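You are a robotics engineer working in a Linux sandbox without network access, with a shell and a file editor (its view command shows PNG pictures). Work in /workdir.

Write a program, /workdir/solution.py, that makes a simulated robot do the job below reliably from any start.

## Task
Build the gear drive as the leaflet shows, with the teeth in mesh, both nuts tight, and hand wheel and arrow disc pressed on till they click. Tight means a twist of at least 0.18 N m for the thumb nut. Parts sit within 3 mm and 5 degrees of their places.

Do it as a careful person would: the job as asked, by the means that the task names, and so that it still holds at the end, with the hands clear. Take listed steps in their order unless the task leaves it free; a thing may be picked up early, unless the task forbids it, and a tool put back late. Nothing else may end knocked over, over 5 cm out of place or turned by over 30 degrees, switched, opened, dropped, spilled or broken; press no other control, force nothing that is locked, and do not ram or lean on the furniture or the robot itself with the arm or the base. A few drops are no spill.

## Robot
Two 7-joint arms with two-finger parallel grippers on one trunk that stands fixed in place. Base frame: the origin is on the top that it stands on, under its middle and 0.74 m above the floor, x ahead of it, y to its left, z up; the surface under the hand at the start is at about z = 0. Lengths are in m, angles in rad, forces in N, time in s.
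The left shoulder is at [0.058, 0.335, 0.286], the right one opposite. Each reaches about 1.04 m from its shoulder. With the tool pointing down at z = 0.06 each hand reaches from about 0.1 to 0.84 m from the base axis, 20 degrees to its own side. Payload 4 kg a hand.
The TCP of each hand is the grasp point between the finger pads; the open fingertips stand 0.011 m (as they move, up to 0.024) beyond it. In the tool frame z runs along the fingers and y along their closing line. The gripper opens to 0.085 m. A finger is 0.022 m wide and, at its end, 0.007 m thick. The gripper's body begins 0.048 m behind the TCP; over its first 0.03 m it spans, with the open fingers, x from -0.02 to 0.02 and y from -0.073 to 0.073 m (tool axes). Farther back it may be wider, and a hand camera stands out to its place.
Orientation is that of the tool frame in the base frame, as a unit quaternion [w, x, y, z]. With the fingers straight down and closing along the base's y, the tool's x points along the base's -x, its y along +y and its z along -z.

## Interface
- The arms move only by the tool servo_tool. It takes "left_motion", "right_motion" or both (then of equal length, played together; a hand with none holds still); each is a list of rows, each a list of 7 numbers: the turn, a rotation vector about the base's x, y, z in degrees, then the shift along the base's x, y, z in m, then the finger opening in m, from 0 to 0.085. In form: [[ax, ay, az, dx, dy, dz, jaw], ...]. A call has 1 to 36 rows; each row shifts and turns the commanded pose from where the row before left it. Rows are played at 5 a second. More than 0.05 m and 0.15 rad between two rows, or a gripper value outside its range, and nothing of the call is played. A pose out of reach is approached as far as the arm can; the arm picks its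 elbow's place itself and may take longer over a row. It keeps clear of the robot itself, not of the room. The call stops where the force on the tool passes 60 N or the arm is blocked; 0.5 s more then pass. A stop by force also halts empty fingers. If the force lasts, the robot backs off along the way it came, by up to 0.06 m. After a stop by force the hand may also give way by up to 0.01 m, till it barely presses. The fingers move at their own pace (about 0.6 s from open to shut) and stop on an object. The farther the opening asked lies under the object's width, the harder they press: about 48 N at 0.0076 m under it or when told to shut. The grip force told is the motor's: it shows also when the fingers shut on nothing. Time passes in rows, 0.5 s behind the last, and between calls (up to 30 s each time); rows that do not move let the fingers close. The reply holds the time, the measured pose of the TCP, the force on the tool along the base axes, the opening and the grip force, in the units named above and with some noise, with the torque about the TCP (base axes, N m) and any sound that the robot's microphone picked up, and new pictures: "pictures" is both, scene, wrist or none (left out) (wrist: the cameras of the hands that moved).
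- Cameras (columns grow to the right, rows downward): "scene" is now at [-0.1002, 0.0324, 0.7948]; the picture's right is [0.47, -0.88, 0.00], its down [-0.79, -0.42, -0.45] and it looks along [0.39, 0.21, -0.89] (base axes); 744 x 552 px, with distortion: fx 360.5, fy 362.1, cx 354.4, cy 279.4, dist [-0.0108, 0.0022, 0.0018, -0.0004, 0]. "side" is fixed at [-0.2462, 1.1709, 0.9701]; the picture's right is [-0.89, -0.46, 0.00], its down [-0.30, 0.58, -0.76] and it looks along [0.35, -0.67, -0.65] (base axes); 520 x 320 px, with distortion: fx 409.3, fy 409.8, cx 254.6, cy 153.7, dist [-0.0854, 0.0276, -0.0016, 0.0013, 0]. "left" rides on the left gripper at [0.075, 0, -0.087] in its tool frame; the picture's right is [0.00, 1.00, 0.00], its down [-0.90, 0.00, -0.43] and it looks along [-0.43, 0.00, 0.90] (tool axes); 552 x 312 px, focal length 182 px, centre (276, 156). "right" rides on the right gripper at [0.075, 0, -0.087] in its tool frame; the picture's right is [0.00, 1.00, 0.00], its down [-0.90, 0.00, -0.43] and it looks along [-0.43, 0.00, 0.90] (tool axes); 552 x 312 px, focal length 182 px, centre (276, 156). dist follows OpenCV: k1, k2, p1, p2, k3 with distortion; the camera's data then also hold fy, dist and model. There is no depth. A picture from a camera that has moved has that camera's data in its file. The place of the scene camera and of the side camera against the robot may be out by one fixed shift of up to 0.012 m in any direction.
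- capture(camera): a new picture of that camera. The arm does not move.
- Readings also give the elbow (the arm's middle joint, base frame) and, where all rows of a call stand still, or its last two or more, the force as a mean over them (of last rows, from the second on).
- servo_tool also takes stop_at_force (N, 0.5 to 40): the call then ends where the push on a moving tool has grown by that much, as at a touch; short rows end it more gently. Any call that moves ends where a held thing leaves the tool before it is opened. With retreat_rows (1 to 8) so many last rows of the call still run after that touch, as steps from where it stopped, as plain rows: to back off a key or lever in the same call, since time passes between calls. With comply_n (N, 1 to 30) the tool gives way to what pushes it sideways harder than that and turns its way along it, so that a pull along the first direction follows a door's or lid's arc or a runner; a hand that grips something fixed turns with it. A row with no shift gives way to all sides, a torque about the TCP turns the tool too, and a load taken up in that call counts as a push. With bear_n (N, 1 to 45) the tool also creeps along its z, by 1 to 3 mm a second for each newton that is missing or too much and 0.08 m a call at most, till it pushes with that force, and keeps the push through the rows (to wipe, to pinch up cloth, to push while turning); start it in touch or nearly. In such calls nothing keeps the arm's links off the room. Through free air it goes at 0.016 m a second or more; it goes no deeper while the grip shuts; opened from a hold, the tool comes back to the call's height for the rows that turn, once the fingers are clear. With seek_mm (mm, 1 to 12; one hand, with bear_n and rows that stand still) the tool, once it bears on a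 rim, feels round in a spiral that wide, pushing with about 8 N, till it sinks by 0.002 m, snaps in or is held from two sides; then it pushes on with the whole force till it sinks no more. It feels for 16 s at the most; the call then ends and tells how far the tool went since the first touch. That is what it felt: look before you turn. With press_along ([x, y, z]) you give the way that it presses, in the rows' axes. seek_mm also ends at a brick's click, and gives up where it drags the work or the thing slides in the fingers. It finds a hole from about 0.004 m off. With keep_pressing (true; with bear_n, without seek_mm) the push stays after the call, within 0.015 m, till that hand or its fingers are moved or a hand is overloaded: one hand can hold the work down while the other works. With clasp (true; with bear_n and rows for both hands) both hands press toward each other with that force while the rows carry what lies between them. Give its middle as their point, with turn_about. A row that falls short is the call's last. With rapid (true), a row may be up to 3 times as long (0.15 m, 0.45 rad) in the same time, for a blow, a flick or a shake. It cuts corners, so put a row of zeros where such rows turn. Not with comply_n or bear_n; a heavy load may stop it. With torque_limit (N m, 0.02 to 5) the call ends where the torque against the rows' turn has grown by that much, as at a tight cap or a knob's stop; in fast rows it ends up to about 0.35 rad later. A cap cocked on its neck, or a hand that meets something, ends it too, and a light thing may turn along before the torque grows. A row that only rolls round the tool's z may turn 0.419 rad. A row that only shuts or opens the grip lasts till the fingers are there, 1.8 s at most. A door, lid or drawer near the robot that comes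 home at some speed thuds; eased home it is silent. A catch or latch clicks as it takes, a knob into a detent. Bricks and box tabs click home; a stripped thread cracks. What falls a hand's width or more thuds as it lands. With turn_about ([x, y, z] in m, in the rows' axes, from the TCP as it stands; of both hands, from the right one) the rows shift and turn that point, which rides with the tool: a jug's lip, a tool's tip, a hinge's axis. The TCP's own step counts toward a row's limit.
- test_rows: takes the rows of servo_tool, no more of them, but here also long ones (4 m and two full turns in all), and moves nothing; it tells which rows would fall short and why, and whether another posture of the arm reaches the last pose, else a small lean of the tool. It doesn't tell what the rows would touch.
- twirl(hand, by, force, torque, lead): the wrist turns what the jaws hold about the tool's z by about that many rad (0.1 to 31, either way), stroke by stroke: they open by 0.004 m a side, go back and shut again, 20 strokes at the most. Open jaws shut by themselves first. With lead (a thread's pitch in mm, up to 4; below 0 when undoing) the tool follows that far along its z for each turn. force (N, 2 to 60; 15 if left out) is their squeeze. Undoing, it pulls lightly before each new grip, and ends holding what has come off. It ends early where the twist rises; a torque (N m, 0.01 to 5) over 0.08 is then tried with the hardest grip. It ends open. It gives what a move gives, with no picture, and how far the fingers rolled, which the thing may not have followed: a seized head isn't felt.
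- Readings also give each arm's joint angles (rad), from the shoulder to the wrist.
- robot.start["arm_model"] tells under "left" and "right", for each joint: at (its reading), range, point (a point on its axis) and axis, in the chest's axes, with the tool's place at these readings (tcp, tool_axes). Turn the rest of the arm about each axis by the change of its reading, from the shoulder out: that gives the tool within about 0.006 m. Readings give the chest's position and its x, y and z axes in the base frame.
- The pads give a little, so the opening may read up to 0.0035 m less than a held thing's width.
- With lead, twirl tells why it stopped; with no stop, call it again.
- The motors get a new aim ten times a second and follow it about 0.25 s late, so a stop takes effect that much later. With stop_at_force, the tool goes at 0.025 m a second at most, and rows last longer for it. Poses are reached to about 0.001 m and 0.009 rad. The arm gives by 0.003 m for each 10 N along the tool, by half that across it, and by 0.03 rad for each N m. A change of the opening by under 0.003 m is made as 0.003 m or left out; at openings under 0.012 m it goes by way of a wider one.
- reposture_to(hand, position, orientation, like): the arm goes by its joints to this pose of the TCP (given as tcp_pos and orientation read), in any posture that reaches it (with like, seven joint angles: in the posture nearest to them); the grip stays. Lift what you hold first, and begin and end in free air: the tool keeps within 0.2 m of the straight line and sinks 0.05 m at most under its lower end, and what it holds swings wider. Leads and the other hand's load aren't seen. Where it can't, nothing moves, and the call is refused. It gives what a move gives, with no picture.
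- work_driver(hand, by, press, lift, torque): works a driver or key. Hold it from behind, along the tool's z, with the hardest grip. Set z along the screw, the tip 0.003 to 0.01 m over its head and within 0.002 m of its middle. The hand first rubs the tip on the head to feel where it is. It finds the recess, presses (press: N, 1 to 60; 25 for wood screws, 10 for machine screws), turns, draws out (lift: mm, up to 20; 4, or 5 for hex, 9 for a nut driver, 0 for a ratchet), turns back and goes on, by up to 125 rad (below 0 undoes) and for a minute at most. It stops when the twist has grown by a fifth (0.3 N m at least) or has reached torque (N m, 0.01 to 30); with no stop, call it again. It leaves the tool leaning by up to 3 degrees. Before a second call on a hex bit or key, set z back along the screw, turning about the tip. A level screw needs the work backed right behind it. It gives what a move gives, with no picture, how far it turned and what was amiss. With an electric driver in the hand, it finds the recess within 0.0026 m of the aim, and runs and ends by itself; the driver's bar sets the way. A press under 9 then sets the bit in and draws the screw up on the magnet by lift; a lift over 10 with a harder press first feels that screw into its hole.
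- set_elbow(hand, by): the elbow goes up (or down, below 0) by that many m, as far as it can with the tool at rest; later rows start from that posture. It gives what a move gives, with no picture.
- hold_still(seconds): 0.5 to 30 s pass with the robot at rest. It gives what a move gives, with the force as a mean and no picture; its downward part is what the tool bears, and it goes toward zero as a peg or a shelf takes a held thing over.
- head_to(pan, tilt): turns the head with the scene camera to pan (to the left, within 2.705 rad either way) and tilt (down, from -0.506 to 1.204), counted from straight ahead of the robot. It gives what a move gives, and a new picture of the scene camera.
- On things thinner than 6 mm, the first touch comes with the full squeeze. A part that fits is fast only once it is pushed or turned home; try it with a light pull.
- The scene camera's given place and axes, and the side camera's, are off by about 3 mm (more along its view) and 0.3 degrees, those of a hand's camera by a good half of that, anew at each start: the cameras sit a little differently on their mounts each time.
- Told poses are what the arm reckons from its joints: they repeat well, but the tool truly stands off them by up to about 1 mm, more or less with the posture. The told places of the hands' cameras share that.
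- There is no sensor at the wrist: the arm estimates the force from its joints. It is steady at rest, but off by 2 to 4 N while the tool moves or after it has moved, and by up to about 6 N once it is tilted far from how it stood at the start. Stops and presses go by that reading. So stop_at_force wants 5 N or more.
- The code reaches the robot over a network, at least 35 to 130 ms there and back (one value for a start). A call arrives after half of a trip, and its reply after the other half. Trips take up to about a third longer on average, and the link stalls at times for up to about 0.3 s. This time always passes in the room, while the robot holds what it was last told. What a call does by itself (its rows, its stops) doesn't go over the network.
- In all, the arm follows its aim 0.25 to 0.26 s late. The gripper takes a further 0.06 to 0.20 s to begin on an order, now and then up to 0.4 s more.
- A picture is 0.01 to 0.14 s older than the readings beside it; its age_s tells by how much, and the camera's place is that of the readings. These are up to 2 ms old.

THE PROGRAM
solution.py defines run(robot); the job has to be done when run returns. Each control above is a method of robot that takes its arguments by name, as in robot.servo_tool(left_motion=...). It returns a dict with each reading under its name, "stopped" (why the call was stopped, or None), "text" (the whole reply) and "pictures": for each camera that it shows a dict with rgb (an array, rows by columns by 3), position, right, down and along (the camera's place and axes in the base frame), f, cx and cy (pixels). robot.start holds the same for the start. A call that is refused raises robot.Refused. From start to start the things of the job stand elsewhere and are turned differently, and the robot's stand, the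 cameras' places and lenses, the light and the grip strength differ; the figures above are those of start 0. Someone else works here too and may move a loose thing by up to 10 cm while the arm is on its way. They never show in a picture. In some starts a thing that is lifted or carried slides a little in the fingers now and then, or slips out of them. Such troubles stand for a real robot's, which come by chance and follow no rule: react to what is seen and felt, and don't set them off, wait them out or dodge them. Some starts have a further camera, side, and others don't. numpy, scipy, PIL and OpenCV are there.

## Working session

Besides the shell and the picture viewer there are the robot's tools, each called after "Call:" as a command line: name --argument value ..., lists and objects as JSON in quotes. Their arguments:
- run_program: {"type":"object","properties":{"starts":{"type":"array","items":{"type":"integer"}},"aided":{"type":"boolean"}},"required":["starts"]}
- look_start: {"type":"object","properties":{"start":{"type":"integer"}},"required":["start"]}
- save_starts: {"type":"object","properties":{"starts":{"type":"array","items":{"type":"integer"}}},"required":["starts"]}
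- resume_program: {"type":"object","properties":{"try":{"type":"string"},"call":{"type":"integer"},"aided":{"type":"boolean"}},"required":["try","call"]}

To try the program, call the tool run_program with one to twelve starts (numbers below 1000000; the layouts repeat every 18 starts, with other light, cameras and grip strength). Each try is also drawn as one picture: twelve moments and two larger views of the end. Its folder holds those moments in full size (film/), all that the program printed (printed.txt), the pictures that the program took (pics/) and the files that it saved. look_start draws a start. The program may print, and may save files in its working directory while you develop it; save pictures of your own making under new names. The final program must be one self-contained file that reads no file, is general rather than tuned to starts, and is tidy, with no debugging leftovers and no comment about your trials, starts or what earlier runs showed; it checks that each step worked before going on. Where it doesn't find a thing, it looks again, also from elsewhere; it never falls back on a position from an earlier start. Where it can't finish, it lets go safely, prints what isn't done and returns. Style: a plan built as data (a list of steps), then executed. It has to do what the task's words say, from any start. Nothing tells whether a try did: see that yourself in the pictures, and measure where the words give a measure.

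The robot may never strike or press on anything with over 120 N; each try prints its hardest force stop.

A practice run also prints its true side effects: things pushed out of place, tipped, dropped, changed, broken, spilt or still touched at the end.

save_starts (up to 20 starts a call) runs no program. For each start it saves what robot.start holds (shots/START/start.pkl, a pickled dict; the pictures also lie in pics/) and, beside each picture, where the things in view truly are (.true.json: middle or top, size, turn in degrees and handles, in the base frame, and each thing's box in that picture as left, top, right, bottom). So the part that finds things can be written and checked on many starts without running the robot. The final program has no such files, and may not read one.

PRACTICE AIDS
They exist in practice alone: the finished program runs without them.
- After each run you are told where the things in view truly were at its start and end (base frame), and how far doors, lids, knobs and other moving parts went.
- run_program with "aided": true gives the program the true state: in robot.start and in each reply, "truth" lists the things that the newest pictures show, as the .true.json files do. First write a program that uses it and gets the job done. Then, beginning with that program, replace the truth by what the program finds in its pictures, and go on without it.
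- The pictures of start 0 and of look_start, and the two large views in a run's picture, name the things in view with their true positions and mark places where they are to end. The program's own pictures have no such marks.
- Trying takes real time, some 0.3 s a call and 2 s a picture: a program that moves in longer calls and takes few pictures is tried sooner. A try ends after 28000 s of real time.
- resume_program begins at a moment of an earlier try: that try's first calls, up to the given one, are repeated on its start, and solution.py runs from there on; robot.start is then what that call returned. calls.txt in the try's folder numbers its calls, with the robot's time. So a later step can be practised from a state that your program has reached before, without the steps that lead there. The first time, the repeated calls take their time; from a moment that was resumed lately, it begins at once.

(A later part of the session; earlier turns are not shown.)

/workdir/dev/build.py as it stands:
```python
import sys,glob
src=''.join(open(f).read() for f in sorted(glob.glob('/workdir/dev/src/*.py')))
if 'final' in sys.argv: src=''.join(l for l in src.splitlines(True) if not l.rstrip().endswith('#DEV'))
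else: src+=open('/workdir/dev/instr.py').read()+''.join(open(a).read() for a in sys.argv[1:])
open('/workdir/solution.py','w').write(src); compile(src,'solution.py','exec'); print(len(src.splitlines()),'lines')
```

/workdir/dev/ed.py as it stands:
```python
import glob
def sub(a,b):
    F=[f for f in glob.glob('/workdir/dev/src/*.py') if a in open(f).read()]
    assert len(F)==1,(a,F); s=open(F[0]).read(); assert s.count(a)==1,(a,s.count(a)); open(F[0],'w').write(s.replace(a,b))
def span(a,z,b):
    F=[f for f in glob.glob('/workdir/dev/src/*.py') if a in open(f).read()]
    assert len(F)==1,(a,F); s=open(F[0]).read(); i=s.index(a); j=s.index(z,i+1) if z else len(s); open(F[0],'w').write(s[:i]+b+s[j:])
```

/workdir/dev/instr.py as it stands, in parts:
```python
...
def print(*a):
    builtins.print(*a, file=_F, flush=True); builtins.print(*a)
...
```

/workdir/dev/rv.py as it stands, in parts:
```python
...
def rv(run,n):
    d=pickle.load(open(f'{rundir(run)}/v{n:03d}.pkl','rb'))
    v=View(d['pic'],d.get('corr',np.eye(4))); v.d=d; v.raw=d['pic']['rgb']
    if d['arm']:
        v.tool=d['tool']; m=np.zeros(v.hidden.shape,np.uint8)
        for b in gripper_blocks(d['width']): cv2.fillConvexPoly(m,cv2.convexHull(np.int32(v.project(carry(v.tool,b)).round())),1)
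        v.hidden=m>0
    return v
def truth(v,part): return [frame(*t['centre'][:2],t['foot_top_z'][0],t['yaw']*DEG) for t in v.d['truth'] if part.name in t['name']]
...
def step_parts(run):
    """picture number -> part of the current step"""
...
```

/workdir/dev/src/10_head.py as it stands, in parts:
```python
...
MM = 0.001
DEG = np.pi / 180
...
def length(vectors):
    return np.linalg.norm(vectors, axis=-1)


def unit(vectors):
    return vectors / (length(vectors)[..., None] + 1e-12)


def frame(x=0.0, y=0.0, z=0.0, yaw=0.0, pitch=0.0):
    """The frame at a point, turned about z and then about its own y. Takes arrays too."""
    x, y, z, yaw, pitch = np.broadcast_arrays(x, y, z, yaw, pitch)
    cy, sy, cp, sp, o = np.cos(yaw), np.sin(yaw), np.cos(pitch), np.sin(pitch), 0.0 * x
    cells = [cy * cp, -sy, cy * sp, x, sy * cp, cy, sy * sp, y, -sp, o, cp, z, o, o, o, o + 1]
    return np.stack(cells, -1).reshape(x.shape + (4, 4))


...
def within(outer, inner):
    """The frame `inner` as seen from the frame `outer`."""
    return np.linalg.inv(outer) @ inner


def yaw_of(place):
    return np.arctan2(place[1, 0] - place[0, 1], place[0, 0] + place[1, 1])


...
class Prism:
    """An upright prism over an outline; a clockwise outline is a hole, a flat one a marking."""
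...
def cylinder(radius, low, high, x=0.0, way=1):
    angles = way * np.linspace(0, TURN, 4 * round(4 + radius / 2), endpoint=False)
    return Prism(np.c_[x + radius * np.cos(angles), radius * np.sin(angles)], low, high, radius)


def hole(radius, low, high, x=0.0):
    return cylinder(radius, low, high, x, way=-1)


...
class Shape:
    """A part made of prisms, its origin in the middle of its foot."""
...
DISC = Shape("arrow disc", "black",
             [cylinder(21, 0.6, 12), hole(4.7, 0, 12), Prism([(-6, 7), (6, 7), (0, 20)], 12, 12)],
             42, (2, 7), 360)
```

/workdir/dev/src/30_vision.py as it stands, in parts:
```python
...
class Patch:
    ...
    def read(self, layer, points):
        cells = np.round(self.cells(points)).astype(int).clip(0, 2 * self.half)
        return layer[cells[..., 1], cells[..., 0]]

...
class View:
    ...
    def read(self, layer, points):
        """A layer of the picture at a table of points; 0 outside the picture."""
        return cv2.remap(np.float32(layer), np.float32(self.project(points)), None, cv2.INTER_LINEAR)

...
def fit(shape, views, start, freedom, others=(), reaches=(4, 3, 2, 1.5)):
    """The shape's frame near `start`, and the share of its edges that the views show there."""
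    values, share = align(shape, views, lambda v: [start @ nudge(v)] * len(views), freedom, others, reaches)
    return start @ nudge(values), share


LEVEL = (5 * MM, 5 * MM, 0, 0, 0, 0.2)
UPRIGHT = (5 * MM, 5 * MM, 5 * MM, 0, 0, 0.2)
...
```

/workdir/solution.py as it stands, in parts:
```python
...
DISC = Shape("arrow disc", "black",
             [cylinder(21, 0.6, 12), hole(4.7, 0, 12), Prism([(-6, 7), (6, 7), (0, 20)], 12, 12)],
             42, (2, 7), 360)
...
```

View /tmp/o.png

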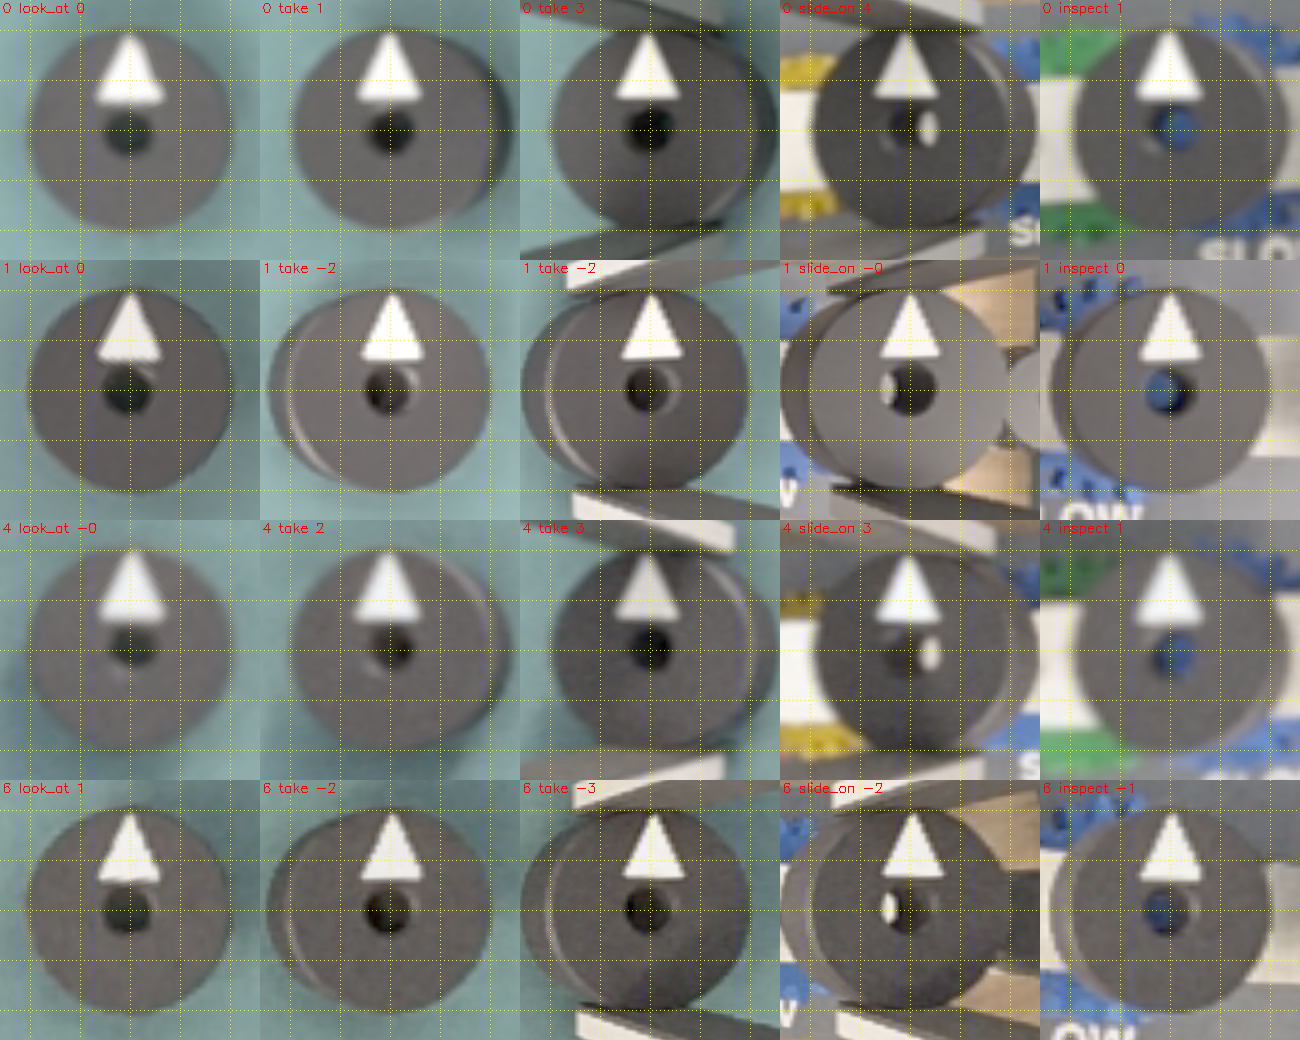

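```bash
cd /workdir && cat > /tmp/a.py <<'E'
exec(open('dev/rv.py').read())
V=[]
for s in (0,1,4,6,7,9,10,13):
    run=f'012_start{s}'; sp=step_parts(run)
    for n in sorted(sp):
        if sp[n] is DISC:
            v=rv(run,n); T=truth(v,DISC)
            if T and v.d['arm'] and length(T[0][:2,3]-v.eye[:2])<0.13: V.append((v,T[0]))
print(len(V))
for name,pr in dict(old=DISC.prisms,
  a=[cylinder(21,0.6,12),hole(4.7,0,12),Prism([(-6.5,6),(6.5,6),(0,20)],12,12)],
  b=[cylinder(21,0.6,11.2),hole(4.7,0,12),Prism([(-6.5,6),(6.5,6),(0,20)],12,12)],
  c=[cylinder(20.8,0.6,11.2),hole(4.7,0,11.5),Prism([(-6.5,6),(6.5,6),(0,20)],12.2,12.2)],
  d=[cylinder(20.8,0.6,10.6),hole(4.7,0,11.2),Prism([(-6.5,6),(6.5,6),(0,20)],12.2,12.2)],
  e=[cylinder(20.6,0.6,11.2),hole(4.7,0,11.2),Prism([(-6.3,6),(6.3,6),(0,20.3)],12.2,12.2)],
  ).items():
    S=Shape('d','black',pr,42,(2,7),360); R=[]
    for v,p in V:
        q,sh=fit(S,[v],p@frame(yaw=4*DEG),LEVEL,reaches=(3,2,1.5)); u,_=fit(S,[v],q,UPRIGHT,reaches=(2,1.5))
        d=(q-p)[:2,3]; e=unit(v.eye[:2]-p[:2,3])
        R.append((yaw_of(within(p,q))/DEG,sh,(u-p)[2,3]/MM,d@e/MM))
    R=np.array(R); print(name,'spin rms %.1f max %.1f'%(np.sqrt((R[:,0]**2).mean()),np.abs(R[:,0]).max()),'share %.2f min %.2f'%(R[:,1].mean(),R[:,1].min()),'z %.2f'%R[:,2].mean(),'toward eye %.2f'%R[:,3].mean())
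E
python /tmp/a.py; for s in 0 1 4 6 7 9 10 13; do awk '/== mount the arrow/{f=1} f' runs/012_start$s/log.txt | grep "vs truth" | sed 's/.*spin//; s/lean.*//' | tr '\n' ' '; echo; done
```

```text
49
old spin rms 1.5 max 4.1 share 0.60 min 0.33 z -2.11 toward eye 0.63
a spin rms 1.5 max 3.1 share 0.62 min 0.37 z -2.06 toward eye 0.61
b spin rms 0.6 max 1.3 share 0.69 min 0.51 z -0.88 toward eye 0.46
c spin rms 0.6 max 1.5 share 0.71 min 0.52 z 0.37 toward eye 0.52
d spin rms 1.0 max 4.6 share 0.67 min 0.41 z 1.26 toward eye 0.35
e spin rms 1.1 max 3.6 share 0.65 min 0.41 z 1.62 toward eye 0.54
 0.4   2.3   3.3   2.1  
 -2.5   -2.4   -0.5   -1.1  
 0.8   2.6   3.1   2.7  
 -0.9   -2.7   -2.7   -2.0  
 0.9   -6.5   0.6   0.8  
 0.5   0.1   -0.8   -0.3  
 0.3   1.6   2.2   1.9  
 -0.8   -10.9   -3.0   -2.1  
```

```bash
cd /workdir && python - <<'E'
import sys; sys.path.insert(0,'dev')
from ed import *
sub("[cylinder(21, 0.6, 12), hole(4.7, 0, 12), Prism([(-6, 7), (6, 7), (0, 20)], 12, 12)]","[cylinder(20.9, 0.6, 11.2), hole(4.7, 0, 11.7), Prism([(-6.5, 6), (6.5, 6), (0, 20)], 12.1, 12.1)]")
E
python dev/build.py; python -m pyflakes solution.py 2>&1 | head
```

```text
1542 lines
python3.13: No module named pyflakes
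```

Call:
run_program --starts '[20,21,24,26,27,30,31,33,34,35]' --aided true

```text
start 20: the program ran to its end; ended at 929 s after 534 calls; force stops 0; side effects: none; picture: runs/013_start20/film.png
truly, at the start (base frame, m): gear drive bed middle [0.28, 0.299, 0.031], turned -2.0 degrees; red pinion middle [0.415, 0.58, 0.03], turned -90.0 degrees; yellow double gear middle [0.33, 0.5, 0.015], turned -90.0 degrees; green double gear middle [0.325, 0.582, 0.015], turned -90.0 degrees; blue gear middle [0.415, 0.502, 0.02], turned -90.0 degrees; short spacer middle [0.194, 0.482, 0.005], turned 177.0 degrees; short spacer middle [0.176, 0.552, 0.005], turned -79.0 degrees; tall spacer middle [0.081, 0.496, 0.01], turned -170.0 degrees; bridge bar middle [0.345, -0.046, 0.016], turned 0.0 degrees; thumb nut middle [0.109, 0.054, 0.008], turned 137.0 degrees; thumb nut middle [0.248, 0.091, 0.014], turned 163.0 degrees; orange hand wheel middle [0.437, 0.059, 0.02], turned -49.0 degrees; black arrow disc middle [0.333, 0.045, 0.011], turned -90.0 degrees; fittings tray middle [0.345, 0.01, 0.007], turned -90.0 degrees; gear tray middle [0.33, 0.54, 0.006], turned -90.0 degrees; gear drive leaflet middle [0.602, 0.266, 0.133], turned -89.0 degrees
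truly, at the end (base frame, m): gear drive bed middle [0.28, 0.299, 0.031], turned -2.0 degrees; red pinion middle [0.22, 0.3, 0.037], turned 166.0 degrees; yellow double gear middle [0.261, 0.299, 0.022], turned -157.0 degrees; green double gear middle [0.301, 0.298, 0.032], turned -17.0 degrees; blue gear middle [0.34, 0.297, 0.047], turned -65.0 degrees; short spacer middle [0.261, 0.299, 0.036], turned 176.0 degrees; short spacer middle [0.301, 0.298, 0.017], turned -63.0 degrees; tall spacer middle [0.341, 0.297, 0.022], turned 170.0 degrees; bridge bar middle [0.281, 0.299, 0.046], turned -2.0 degrees; thumb nut middle [0.17, 0.302, 0.056], turned 117.0 degrees; thumb nut middle [0.39, 0.295, 0.056], turned 56.0 degrees; orange hand wheel middle [0.22, 0.3, 0.067], turned -2.0 degrees; black arrow disc middle [0.34, 0.297, 0.058], turned -1.0 degrees; teal t-shirt middle [0.292, 0.838, 0.044], its own corners (two of the hem, then the upper outer ends) [[0.198, 0.83, 0.003], [0.302, 0.856, 0.002], [0.211, 0.709, 0.012], [0.223, 0.897, 0.001]], the middle of its top edge [0.402, 0.806, 0.005], 12% lying open; gear tray middle [0.33, 0.54, 0.006], turned -90.0 degrees
The gear drive is built.

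start 21: the program ran to its end; ended at 752 s after 452 calls; force stops 0; side effects: none; picture: runs/013_start21/film.png
truly, at the start (base frame, m): gear drive bed middle [0.247, 0.044, 0.031], turned -171.0 degrees; red pinion middle [0.415, 0.28, 0.03], turned -90.0 degrees; yellow double gear middle [0.33, 0.2, 0.015], turned -90.0 degrees; green double gear middle [0.325, 0.282, 0.015], turned -90.0 degrees; blue gear middle [0.415, 0.202, 0.02], turned -90.0 degrees; short spacer middle [0.158, 0.168, 0.005], turned 147.0 degrees; short spacer middle [0.235, 0.211, 0.01], turned 39.0 degrees; tall spacer middle [0.127, 0.238, 0.01], turned -151.0 degrees; bridge bar middle [0.345, -0.346, 0.016], turned 0.0 degrees; thumb nut middle [0.09, -0.208, 0.008], turned 119.0 degrees; thumb nut middle [0.194, -0.204, 0.01], turned 78.0 degrees; orange hand wheel middle [0.417, -0.275, 0.02], turned 69.0 degrees; black arrow disc middle [0.32, -0.221, 0.011], turned -113.0 degrees; gear tray middle [0.33, 0.24, 0.006], turned -90.0 degrees; gear drive leaflet middle [0.59, 0.046, 0.133], turned -91.0 degrees; fittings tray middle [0.345, -0.29, 0.007], turned -90.0 degrees
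truly, at the end (base frame, m): gear drive bed middle [0.247, 0.044, 0.031], turned -171.0 degrees; red pinion middle [0.306, 0.054, 0.037], turned -81.0 degrees; yellow double gear middle [0.267, 0.048, 0.022], turned -27.0 degrees; green double gear middle [0.227, 0.041, 0.032], turned -23.0 degrees; blue gear middle [0.188, 0.035, 0.047], turned -44.0 degrees; short spacer middle [0.228, 0.041, 0.017], turned 66.0 degrees; short spacer middle [0.267, 0.047, 0.036], turned 66.0 degrees; tall spacer middle [0.188, 0.035, 0.022], turned 134.0 degrees; bridge bar middle [0.247, 0.045, 0.046], turned 9.0 degrees; thumb nut middle [0.356, 0.061, 0.056], turned 169.0 degrees; thumb nut middle [0.138, 0.027, 0.056], turned 139.0 degrees; orange hand wheel middle [0.306, 0.054, 0.067], turned -171.0 degrees; black arrow disc middle [0.188, 0.035, 0.058], turned -169.0 degrees; teal t-shirt middle [0.292, 0.538, 0.044], its own corners (two of the hem, then the upper outer ends) [[0.198, 0.53, 0.003], [0.302, 0.556, 0.002], [0.211, 0.409, 0.012], [0.223, 0.597, 0.001]], the middle of its top edge [0.402, 0.506, 0.005], 12% lying open
mount the tall spacer at +60 mm: the tall spacer is not where it was
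The gear drive is built.

start 24: the program ran to its end; ended at 760 s after 432 calls; force stops 0; side effects: none; picture: runs/013_start24/film.png
truly, at the start (base frame, m): gear drive bed middle [0.365, 0.248, 0.031], turned 18.0 degrees; red pinion middle [0.633, 0.4, 0.03], turned -135.0 degrees; yellow double gear middle [0.516, 0.403, 0.015], turned -135.0 degrees; green double gear middle [0.571, 0.465, 0.015], turned -135.0 degrees; blue gear middle [0.578, 0.344, 0.02], turned -135.0 degrees; short spacer middle [0.425, 0.552, 0.005], turned -176.0 degrees; short spacer middle [0.368, 0.53, 0.005], turned 176.0 degrees; tall spacer middle [0.46, 0.501, 0.015], turned -163.0 degrees; bridge bar middle [0.138, 0.007, 0.016], turned -45.0 degrees; thumb nut middle [0.092, 0.256, 0.008], turned -35.0 degrees; thumb nut middle [0.14, 0.179, 0.013], turned 23.0 degrees; orange hand wheel middle [0.263, -0.007, 0.02], turned 50.0 degrees; black arrow disc middle [0.203, 0.051, 0.011], turned 9.0 degrees; gear drive leaflet middle [0.548, 0.047, 0.133], turned -136.0 degrees; gear tray middle [0.544, 0.431, 0.006], turned -135.0 degrees; fittings tray middle [0.178, 0.046, 0.007], turned -135.0 degrees
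truly, at the end (base frame, m): gear drive bed middle [0.364, 0.247, 0.031], turned 18.0 degrees; red pinion middle [0.307, 0.228, 0.037], turned -132.0 degrees; yellow double gear middle [0.345, 0.241, 0.022], turned -143.0 degrees; green double gear middle [0.383, 0.254, 0.032], turned -137.0 degrees; blue gear middle [0.421, 0.266, 0.047], turned 147.0 degrees; short spacer middle [0.383, 0.254, 0.017], turned 94.0 degrees; short spacer middle [0.345, 0.241, 0.036], turned 176.0 degrees; tall spacer middle [0.421, 0.266, 0.022], turned -108.0 degrees; bridge bar middle [0.365, 0.247, 0.046], turned 18.0 degrees; thumb nut middle [0.26, 0.213, 0.056], turned 40.0 degrees; thumb nut middle [0.469, 0.282, 0.056], turned 93.0 degrees; orange hand wheel middle [0.307, 0.228, 0.067], turned 19.0 degrees; black arrow disc middle [0.421, 0.266, 0.058], turned 18.0 degrees
The gear drive is built.

start 26: the program ran to its end; ended at 790 s after 448 calls; force stops 0; side effects: gears leaflet on the floor; picture: runs/013_start26/film.png
truly, at the start (base frame, m): gear drive bed middle [0.385, 0.304, 0.031], turned -32.0 degrees; red pinion middle [0.633, 0.4, 0.03], turned -135.0 degrees; yellow double gear middle [0.516, 0.403, 0.015], turned -135.0 degrees; green double gear middle [0.571, 0.465, 0.015], turned -135.0 degrees; blue gear middle [0.578, 0.344, 0.02], turned -135.0 degrees; short spacer middle [0.433, 0.456, 0.01], turned 178.0 degrees; short spacer middle [0.416, 0.624, 0.005], turned -91.0 degrees; tall spacer middle [0.384, 0.498, 0.01], turned -146.0 degrees; bridge bar middle [0.134, 0.021, 0.016], turned -44.0 degrees; thumb nut middle [0.12, 0.108, 0.013], turned 31.0 degrees; thumb nut middle [0.09, 0.149, 0.013], turned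 127.0 degrees; orange hand wheel middle [0.223, 0.018, 0.02], turned -148.0 degrees; black arrow disc middle [0.202, 0.112, 0.011], turned 92.0 degrees; gear drive leaflet middle [0.498, 0.002, 0.133], turned -136.0 degrees; gear tray middle [0.544, 0.431, 0.006], turned -135.0 degrees; fittings tray middle [0.173, 0.061, 0.007], turned -134.0 degrees
truly, at the end (base frame, m): gear drive bed middle [0.385, 0.304, 0.031], turned -32.0 degrees; red pinion middle [0.334, 0.336, 0.037], turned -128.0 degrees; yellow double gear middle [0.368, 0.315, 0.022], turned -172.0 degrees; green double gear middle [0.402, 0.294, 0.032], turned 160.0 degrees; blue gear middle [0.436, 0.272, 0.047], turned -93.0 degrees; short spacer middle [0.368, 0.315, 0.036], turned -106.0 degrees; short spacer middle [0.401, 0.294, 0.017], turned -15.0 degrees; tall spacer middle [0.436, 0.272, 0.022], turned -142.0 degrees; bridge bar middle [0.385, 0.304, 0.046], turned -32.0 degrees; thumb nut middle [0.291, 0.363, 0.056], turned -62.0 degrees; thumb nut middle [0.478, 0.246, 0.056], turned 144.0 degrees; orange hand wheel middle [0.334, 0.336, 0.067], turned -32.0 degrees; black arrow disc middle [0.436, 0.272, 0.058], turned -32.0 degrees
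The gear drive is built.

start 27: the program ran to its end; ended at 780 s after 461 calls; force stops 0; side effects: none; picture: runs/013_start27/film.png
truly, at the start (base frame, m): gear drive bed middle [0.196, 0.069, 0.031], turned 171.0 degrees; red pinion middle [0.365, 0.33, 0.03], turned -90.0 degrees; yellow double gear middle [0.28, 0.25, 0.015], turned -90.0 degrees; green double gear middle [0.275, 0.332, 0.015], turned -90.0 degrees; blue gear middle [0.365, 0.252, 0.02], turned -90.0 degrees; short spacer middle [0.18, 0.262, 0.01], turned -74.0 degrees; short spacer middle [0.01, 0.252, 0.005], turned -113.0 degrees; tall spacer middle [0.112, 0.213, 0.01], turned -132.0 degrees; bridge bar middle [0.295, -0.296, 0.016], turned 0.0 degrees; thumb nut middle [0.045, -0.18, 0.008], turned 156.0 degrees; thumb nut middle [0.176, -0.253, 0.013], turned -70.0 degrees; orange hand wheel middle [0.385, -0.219, 0.02], turned 31.0 degrees; black arrow disc middle [0.283, -0.205, 0.011], turned -90.0 degrees; gear drive leaflet middle [0.553, 0.029, 0.133], turned -89.0 degrees; fittings tray middle [0.295, -0.24, 0.007], turned -90.0 degrees; teal t-shirt middle [0.242, 0.588, 0.044], its own corners (two of the hem, then the upper outer ends) [[0.148, 0.58, 0.003], [0.252, 0.606, 0.002], [0.161, 0.459, 0.012], [0.173, 0.647, 0.001]], the middle of its top edge [0.352, 0.556, 0.005], 12% lying open
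truly, at the end (base frame, m): gear drive bed middle [0.196, 0.07, 0.031], turned 171.0 degrees; red pinion middle [0.255, 0.061, 0.037], turned -174.0 degrees; yellow double gear middle [0.215, 0.066, 0.022], turned -19.0 degrees; green double gear middle [0.176, 0.073, 0.032], turned -21.0 degrees; blue gear middle [0.137, 0.079, 0.047], turned -54.0 degrees; short spacer middle [0.215, 0.067, 0.036], turned -64.0 degrees; tall spacer middle [0.136, 0.078, 0.022], turned -140.0 degrees; bridge bar middle [0.196, 0.07, 0.046], turned -9.0 degrees; thumb nut middle [0.304, 0.053, 0.056], turned 170.0 degrees; thumb nut middle [0.087, 0.086, 0.056], turned -79.0 degrees; orange hand wheel middle [0.255, 0.061, 0.067], turned 172.0 degrees; black arrow disc middle [0.137, 0.079, 0.058], turned 171.0 degrees; teal t-shirt middle [0.242, 0.588, 0.044], its own corners (two of the hem, then the upper outer ends) [[0.148, 0.58, 0.003], [0.252, 0.606, 0.002], [0.161, 0.459, 0.012], [0.173, 0.647, 0.001]], the middle of its top edge [0.352, 0.556, 0.005], 12% lying open
The gear drive is built.

start 30: the program ran to its end; ended at 833 s after 488 calls; force stops 0; side effects: none; picture: runs/013_start30/film.png
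truly, at the start (base frame, m): gear drive bed middle [0.306, -0.159, 0.031], turned 7.0 degrees; red pinion middle [0.415, 0.23, 0.03], turned -90.0 degrees; yellow double gear middle [0.33, 0.15, 0.015], turned -90.0 degrees; green double gear middle [0.325, 0.232, 0.015], turned -90.0 degrees; blue gear middle [0.415, 0.152, 0.02], turned -90.0 degrees; short spacer middle [0.155, 0.124, 0.005], turned -162.0 degrees; short spacer middle [0.125, 0.222, 0.005], turned 139.0 degrees; tall spacer middle [0.081, 0.167, 0.01], turned -28.0 degrees; bridge bar middle [0.345, -0.396, 0.016], turned 0.0 degrees; thumb nut middle [0.113, -0.252, 0.008], turned 138.0 degrees; thumb nut middle [0.24, -0.293, 0.013], turned 101.0 degrees; orange hand wheel middle [0.408, -0.329, 0.02], turned 49.0 degrees; black arrow disc middle [0.324, -0.271, 0.011], turned 138.0 degrees; fittings tray middle [0.345, -0.34, 0.007], turned -90.0 degrees; gear tray middle [0.33, 0.19, 0.006], turned -90.0 degrees; gear drive leaflet middle [0.599, -0.051, 0.133], turned -91.0 degrees
truly, at the end (base frame, m): gear drive bed middle [0.306, -0.159, 0.031], turned 7.0 degrees; red pinion middle [0.246, -0.166, 0.037], turned -155.0 degrees; yellow double gear middle [0.286, -0.161, 0.022], turned -130.0 degrees; green double gear middle [0.326, -0.157, 0.032], turned -145.0 degrees; blue gear middle [0.365, -0.152, 0.047], turned -46.0 degrees; short spacer middle [0.326, -0.156, 0.017], turned 115.0 degrees; short spacer middle [0.286, -0.161, 0.036], turned -95.0 degrees; tall spacer middle [0.365, -0.152, 0.022], turned -22.0 degrees; bridge bar middle [0.305, -0.158, 0.046], turned 7.0 degrees; thumb nut middle [0.415, -0.146, 0.056], turned 52.0 degrees; thumb nut middle [0.196,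 -0.171, 0.056], turned 110.0 degrees; orange hand wheel middle [0.246, -0.166, 0.067], turned 7.0 degrees; black arrow disc middle [0.365, -0.152, 0.058], turned 11.0 degrees; teal t-shirt middle [0.292, 0.488, 0.044], its own corners (two of the hem, then the upper outer ends) [[0.198, 0.48, 0.003], [0.302, 0.506, 0.002], [0.211, 0.359, 0.012], [0.223, 0.547, 0.001]], the middle of its top edge [0.402, 0.456, 0.005], 12% lying open
mount the arrow disc at +60 mm: the fingers did not close on the arrow disc
The gear drive is built.

start 31: the program ran to its end; ended at 814 s after 483 calls; force stops 0; side effects: none; picture: runs/013_start31/film.png
truly, at the start (base frame, m): gear drive bed middle [0.303, -0.161, 0.031], turned -13.0 degrees; red pinion middle [0.415, 0.18, 0.03], turned -90.0 degrees; yellow double gear middle [0.33, 0.1, 0.015], turned -90.0 degrees; green double gear middle [0.325, 0.182, 0.015], turned -90.0 degrees; blue gear middle [0.415, 0.102, 0.02], turned -90.0 degrees; short spacer middle [0.173, 0.177, 0.005], turned -66.0 degrees; short spacer middle [0.235, 0.235, 0.005], turned -11.0 degrees; tall spacer middle [0.111, 0.19, 0.01], turned -175.0 degrees; bridge bar middle [0.332, -0.431, 0.016], turned 1.0 degrees; thumb nut middle [0.21, -0.334, 0.013], turned -159.0 degrees; thumb nut middle [0.148, -0.392, 0.008], turned 68.0 degrees; orange hand wheel middle [0.407, -0.369, 0.02], turned -137.0 degrees; black arrow disc middle [0.329, -0.36, 0.011], turned -147.0 degrees; gear drive leaflet middle [0.588, -0.124, 0.133], turned -89.0 degrees; fittings tray middle [0.331, -0.375, 0.007], turned -89.0 degrees; gear tray middle [0.33, 0.14, 0.006], turned -90.0 degrees
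truly, at the end (base frame, m): gear drive bed middle [0.303, -0.16, 0.031], turned -13.0 degrees; red pinion middle [0.244, -0.146, 0.037], turned -86.0 degrees; yellow double gear middle [0.283, -0.156, 0.022], turned -42.0 degrees; green double gear middle [0.322, -0.165, 0.032], turned -50.0 degrees; blue gear middle [0.362, -0.174, 0.047], turned -63.0 degrees; short spacer middle [0.323, -0.165, 0.017], turned -129.0 degrees; short spacer middle [0.284, -0.156, 0.036], turned 66.0 degrees; tall spacer middle [0.362, -0.174, 0.022], turned -170.0 degrees; bridge bar middle [0.303, -0.161, 0.046], turned -13.0 degrees; thumb nut middle [0.196, -0.135, 0.056], turned 76.0 degrees; thumb nut middle [0.41, -0.186, 0.056], turned 45.0 degrees; orange hand wheel middle [0.244, -0.146, 0.067], turned -13.0 degrees; black arrow disc middle [0.362, -0.174, 0.058], turned -12.0 degrees; teal t-shirt middle [0.292, 0.438, 0.044], its own corners (two of the hem, then the upper outer ends) [[0.198, 0.43, 0.003], [0.302, 0.456, 0.002], [0.211, 0.309, 0.012], [0.223, 0.497, 0.001]], the middle of its top edge [0.402, 0.406, 0.005], 12% lying open
mount the thumb nut at -110 mm: the bed has moved
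The gear drive is built.

start 33: the program ran to its end; ended at 228 s after 130 calls; force stops 0; side effects: none; picture: runs/013_start33/film.png
truly, at the start (base frame, m): gear drive bed middle [0.338, -0.145, 0.031], turned -13.0 degrees; red pinion middle [0.415, 0.18, 0.03], turned -90.0 degrees; yellow double gear middle [0.33, 0.1, 0.015], turned -90.0 degrees; green double gear middle [0.325, 0.182, 0.015], turned -90.0 degrees; blue gear middle [0.415, 0.102, 0.02], turned -90.0 degrees; short spacer middle [0.221, 0.235, 0.005], turned -83.0 degrees; short spacer middle [0.141, 0.085, 0.005], turned -31.0 degrees; tall spacer middle [0.077, 0.125, 0.01], turned -26.0 degrees; bridge bar middle [0.345, -0.446, 0.016], turned 0.0 degrees; thumb nut middle [0.176, -0.347, 0.008], turned -75.0 degrees; thumb nut middle [0.25, -0.388, 0.013], turned -90.0 degrees; orange hand wheel middle [0.425, -0.355, 0.02], turned -90.0 degrees; black arrow disc middle [0.309, -0.385, 0.011], turned -65.0 degrees; gear tray middle [0.33, 0.14, 0.006], turned -90.0 degrees; gear drive leaflet middle [0.602, -0.108, 0.133], turned -90.0 degrees; fittings tray middle [0.345, -0.39, 0.007], turned -90.0 degrees
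truly, at the end (base frame, m): gear drive bed middle [0.338, -0.145, 0.031], turned -13.0 degrees; red pinion middle [0.384, 0.144, 0.03], turned -108.0 degrees; yellow double gear middle [0.277, 0.096, 0.015], turned -109.0 degrees; green double gear middle [0.299, 0.175, 0.015], turned -109.0 degrees; blue gear middle [0.359, 0.071, 0.02], turned -109.0 degrees; short spacer middle [0.221, 0.257, 0.005], turned -88.0 degrees; short spacer middle [0.141, 0.085, 0.005], turned -31.0 degrees; tall spacer middle [0.077, 0.125, 0.01], turned -26.0 degrees; bridge bar middle [0.345, -0.446, 0.016], turned 0.0 degrees; thumb nut middle [0.176, -0.347, 0.008], turned -75.0 degrees; thumb nut middle [0.25, -0.388, 0.013], turned -90.0 degrees; orange hand wheel middle [0.425, -0.355, 0.02], turned -90.0 degrees; black arrow disc middle [0.309, -0.385, 0.011], turned -65.0 degrees; teal t-shirt middle [0.292, 0.438, 0.044], its own corners (two of the hem, then the upper outer ends) [[0.198, 0.43, 0.003], [0.302, 0.456, 0.002], [0.211, 0.309, 0.012], [0.223, 0.497, 0.001]], the middle of its top edge [0.402, 0.406, 0.005], 12% lying open; fittings tray middle [0.345, -0.39, 0.007], turned -90.0 degrees
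mount the short spacer at +20 mm: the fingers met something beside the short spacer
mount the short spacer at +20 mm: the fingers did not close on the short spacer
mount the short spacer at +20 mm: the fingers met something beside the short spacer
mount the short spacer at +20 mm: the fingers did not close on the short spacer
mount the short spacer at +20 mm: the fingers did not close on the short spacer
mount the short spacer at +20 mm: the fingers did not close on the short spacer
mount the short spacer at +20 mm: the fingers did not close on the short spacer
mount the short spacer at +20 mm: the fingers did not close on the short spacer
Not done: mount the short spacer at +20 mm; mount the tall spacer at +60 mm; mount the red pinion at -60 mm; mount the yellow double gear at -20 mm; mount the short spacer at -20 mm; mount the green double gear at +20 mm; mount the blue gear at +60 mm; mount the bridge bar at +0 mm; mount the thumb nut at -110 mm; tighten the thumb nut at -110 mm; mount the thumb nut at +110 mm; tighten the thumb nut at +110 mm; mount the hand wheel at -60 mm; press the hand wheel at -60 mm; mount the arrow disc at +60 mm; press the arrow disc at +60 mm

start 34: the program ran to its end; ended at 881 s after 484 calls; force stops 0; side effects: none; picture: runs/013_start34/film.png
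truly, at the start (base frame, m): gear drive bed middle [0.317, 0.247, 0.031], turned -61.0 degrees; red pinion middle [0.633, 0.4, 0.03], turned -135.0 degrees; yellow double gear middle [0.516, 0.403, 0.015], turned -135.0 degrees; green double gear middle [0.571, 0.465, 0.015], turned -135.0 degrees; blue gear middle [0.578, 0.344, 0.02], turned -135.0 degrees; short spacer middle [0.496, 0.541, 0.01], turned -35.0 degrees; short spacer middle [0.336, 0.538, 0.005], turned -140.0 degrees; tall spacer middle [0.348, 0.619, 0.01], turned -176.0 degrees; bridge bar middle [0.141, 0.006, 0.016], turned -45.0 degrees; thumb nut middle [0.06, 0.192, 0.008], turned 125.0 degrees; thumb nut middle [0.158, 0.164, 0.013], turned 18.0 degrees; orange hand wheel middle [0.262, 0.014, 0.02], turned -135.0 degrees; black arrow disc middle [0.171, 0.085, 0.011], turned -50.0 degrees; gear drive leaflet middle [0.548, 0.06, 0.133], turned -135.0 degrees; gear tray middle [0.544, 0.431, 0.006], turned -135.0 degrees; teal t-shirt middle [0.728, 0.669, 0.044], its own corners (two of the hem, then the upper outer ends) [[0.656, 0.73, 0.003], [0.748, 0.675, 0.002], [0.58, 0.635, 0.012], [0.721, 0.76, 0.001]], the middle of its top edge [0.783, 0.569, 0.005], 12% lying open
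truly, at the end (base frame, m): gear drive bed middle [0.317, 0.247, 0.031], turned -61.0 degrees; red pinion middle [0.289, 0.3, 0.037], turned -49.0 degrees; yellow double gear middle [0.308, 0.265, 0.022], turned -86.0 degrees; green double gear middle [0.327, 0.23, 0.032], turned -100.0 degrees; blue gear middle [0.346, 0.195, 0.047], turned -110.0 degrees; short spacer middle [0.307, 0.265, 0.036], turned -60.0 degrees; short spacer middle [0.327, 0.229, 0.017], turned 159.0 degrees; tall spacer middle [0.346, 0.194, 0.022], turned 177.0 degrees; bridge bar middle [0.318, 0.247, 0.046], turned -61.0 degrees; thumb nut middle [0.264, 0.344, 0.056], turned 50.0 degrees; thumb nut middle [0.37, 0.151, 0.056], turned 86.0 degrees; orange hand wheel middle [0.289, 0.3, 0.067], turned -61.0 degrees; black arrow disc middle [0.346, 0.195, 0.058], turned -61.0 degrees
mount the arrow disc at +60 mm: the arrow disc is not where it was
The gear drive is built.

start 35: the program ran to its end; ended at 825 s after 471 calls; force stops 0; side effects: none; picture: runs/013_start35/film.png
truly, at the start (base frame, m): gear drive bed middle [0.296, -0.16, 0.031], turned 161.0 degrees; red pinion middle [0.415, 0.18, 0.03], turned -90.0 degrees; yellow double gear middle [0.33, 0.1, 0.015], turned -90.0 degrees; green double gear middle [0.325, 0.182, 0.015], turned -90.0 degrees; blue gear middle [0.415, 0.102, 0.02], turned -90.0 degrees; short spacer middle [0.231, 0.236, 0.005], turned 159.0 degrees; short spacer middle [0.136, 0.136, 0.005], turned 88.0 degrees; tall spacer middle [0.099, 0.106, 0.01], turned 143.0 degrees; bridge bar middle [0.345, -0.446, 0.016], turned 0.0 degrees; thumb nut middle [0.152, -0.31, 0.008], turned 146.0 degrees; thumb nut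 middle [0.127, -0.392, 0.008], turned 146.0 degrees; orange hand wheel middle [0.457, -0.376, 0.02], turned -146.0 degrees; black arrow disc middle [0.322, -0.344, 0.011], turned 77.0 degrees; gear drive leaflet middle [0.595, -0.12, 0.133], turned -90.0 degrees; fittings tray middle [0.345, -0.39, 0.007], turned -90.0 degrees; gear tray middle [0.33, 0.14, 0.006], turned -90.0 degrees
truly, at the end (base frame, m): gear drive bed middle [0.296, -0.159, 0.031], turned 161.0 degrees; red pinion middle [0.353, -0.179, 0.037], turned -85.0 degrees; yellow double gear middle [0.315, -0.166, 0.022], turned -51.0 degrees; green double gear middle [0.277, -0.152, 0.032], turned -54.0 degrees; blue gear middle [0.24, -0.139, 0.047], turned -71.0 degrees; short spacer middle [0.315, -0.166, 0.036], turned -83.0 degrees; short spacer middle [0.278, -0.153, 0.017], turned 15.0 degrees; tall spacer middle [0.24, -0.139, 0.022], turned 142.0 degrees; bridge bar middle [0.297, -0.159, 0.046], turned -19.0 degrees; thumb nut middle [0.29, -0.279, 0.008], turned -80.0 degrees; thumb nut middle [0.4, -0.195, 0.056], turned -112.0 degrees; orange hand wheel middle [0.457, -0.376, 0.02], turned -146.0 degrees; black arrow disc middle [0.322, -0.344, 0.011], turned 77.0 degrees; teal t-shirt middle [0.292, 0.438, 0.044], its own corners (two of the hem, then the upper outer ends) [[0.198, 0.43, 0.003], [0.302, 0.456, 0.002], [0.211, 0.309, 0.012], [0.223, 0.497, 0.001]], the middle of its top edge [0.402, 0.406, 0.005], 12% lying open; fittings tray middle [0.345, -0.39, 0.007], turned -90.0 degrees
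mount the short spacer at -20 mm: the fingers did not close on the short spacer
mount the thumb nut at -110 mm: the thumb nut does not go down
mount the thumb nut at -110 mm: the thumb nut is not where it was
tighten the thumb nut at +110 mm: the fingers did not close on the nut
tighten the thumb nut at +110 mm: the fingers did not close on the nut
tighten the thumb nut at +110 mm: the fingers did not close on the nut
tighten the thumb nut at +110 mm: the fingers did not close on the nut
tighten the thumb nut at +110 mm: the fingers did not close on the nut
tighten the thumb nut at +110 mm: the fingers did not close on the nut
tighten the thumb nut at +110 mm: the fingers did not close on the nut
tighten the thumb nut at +110 mm: the fingers did not close on the nut
Not done: tighten the thumb nut at +110 mm; mount the hand wheel at -60 mm; press the hand wheel at -60 mm; mount the arrow disc at +60 mm; press the arrow disc at +60 mm
```

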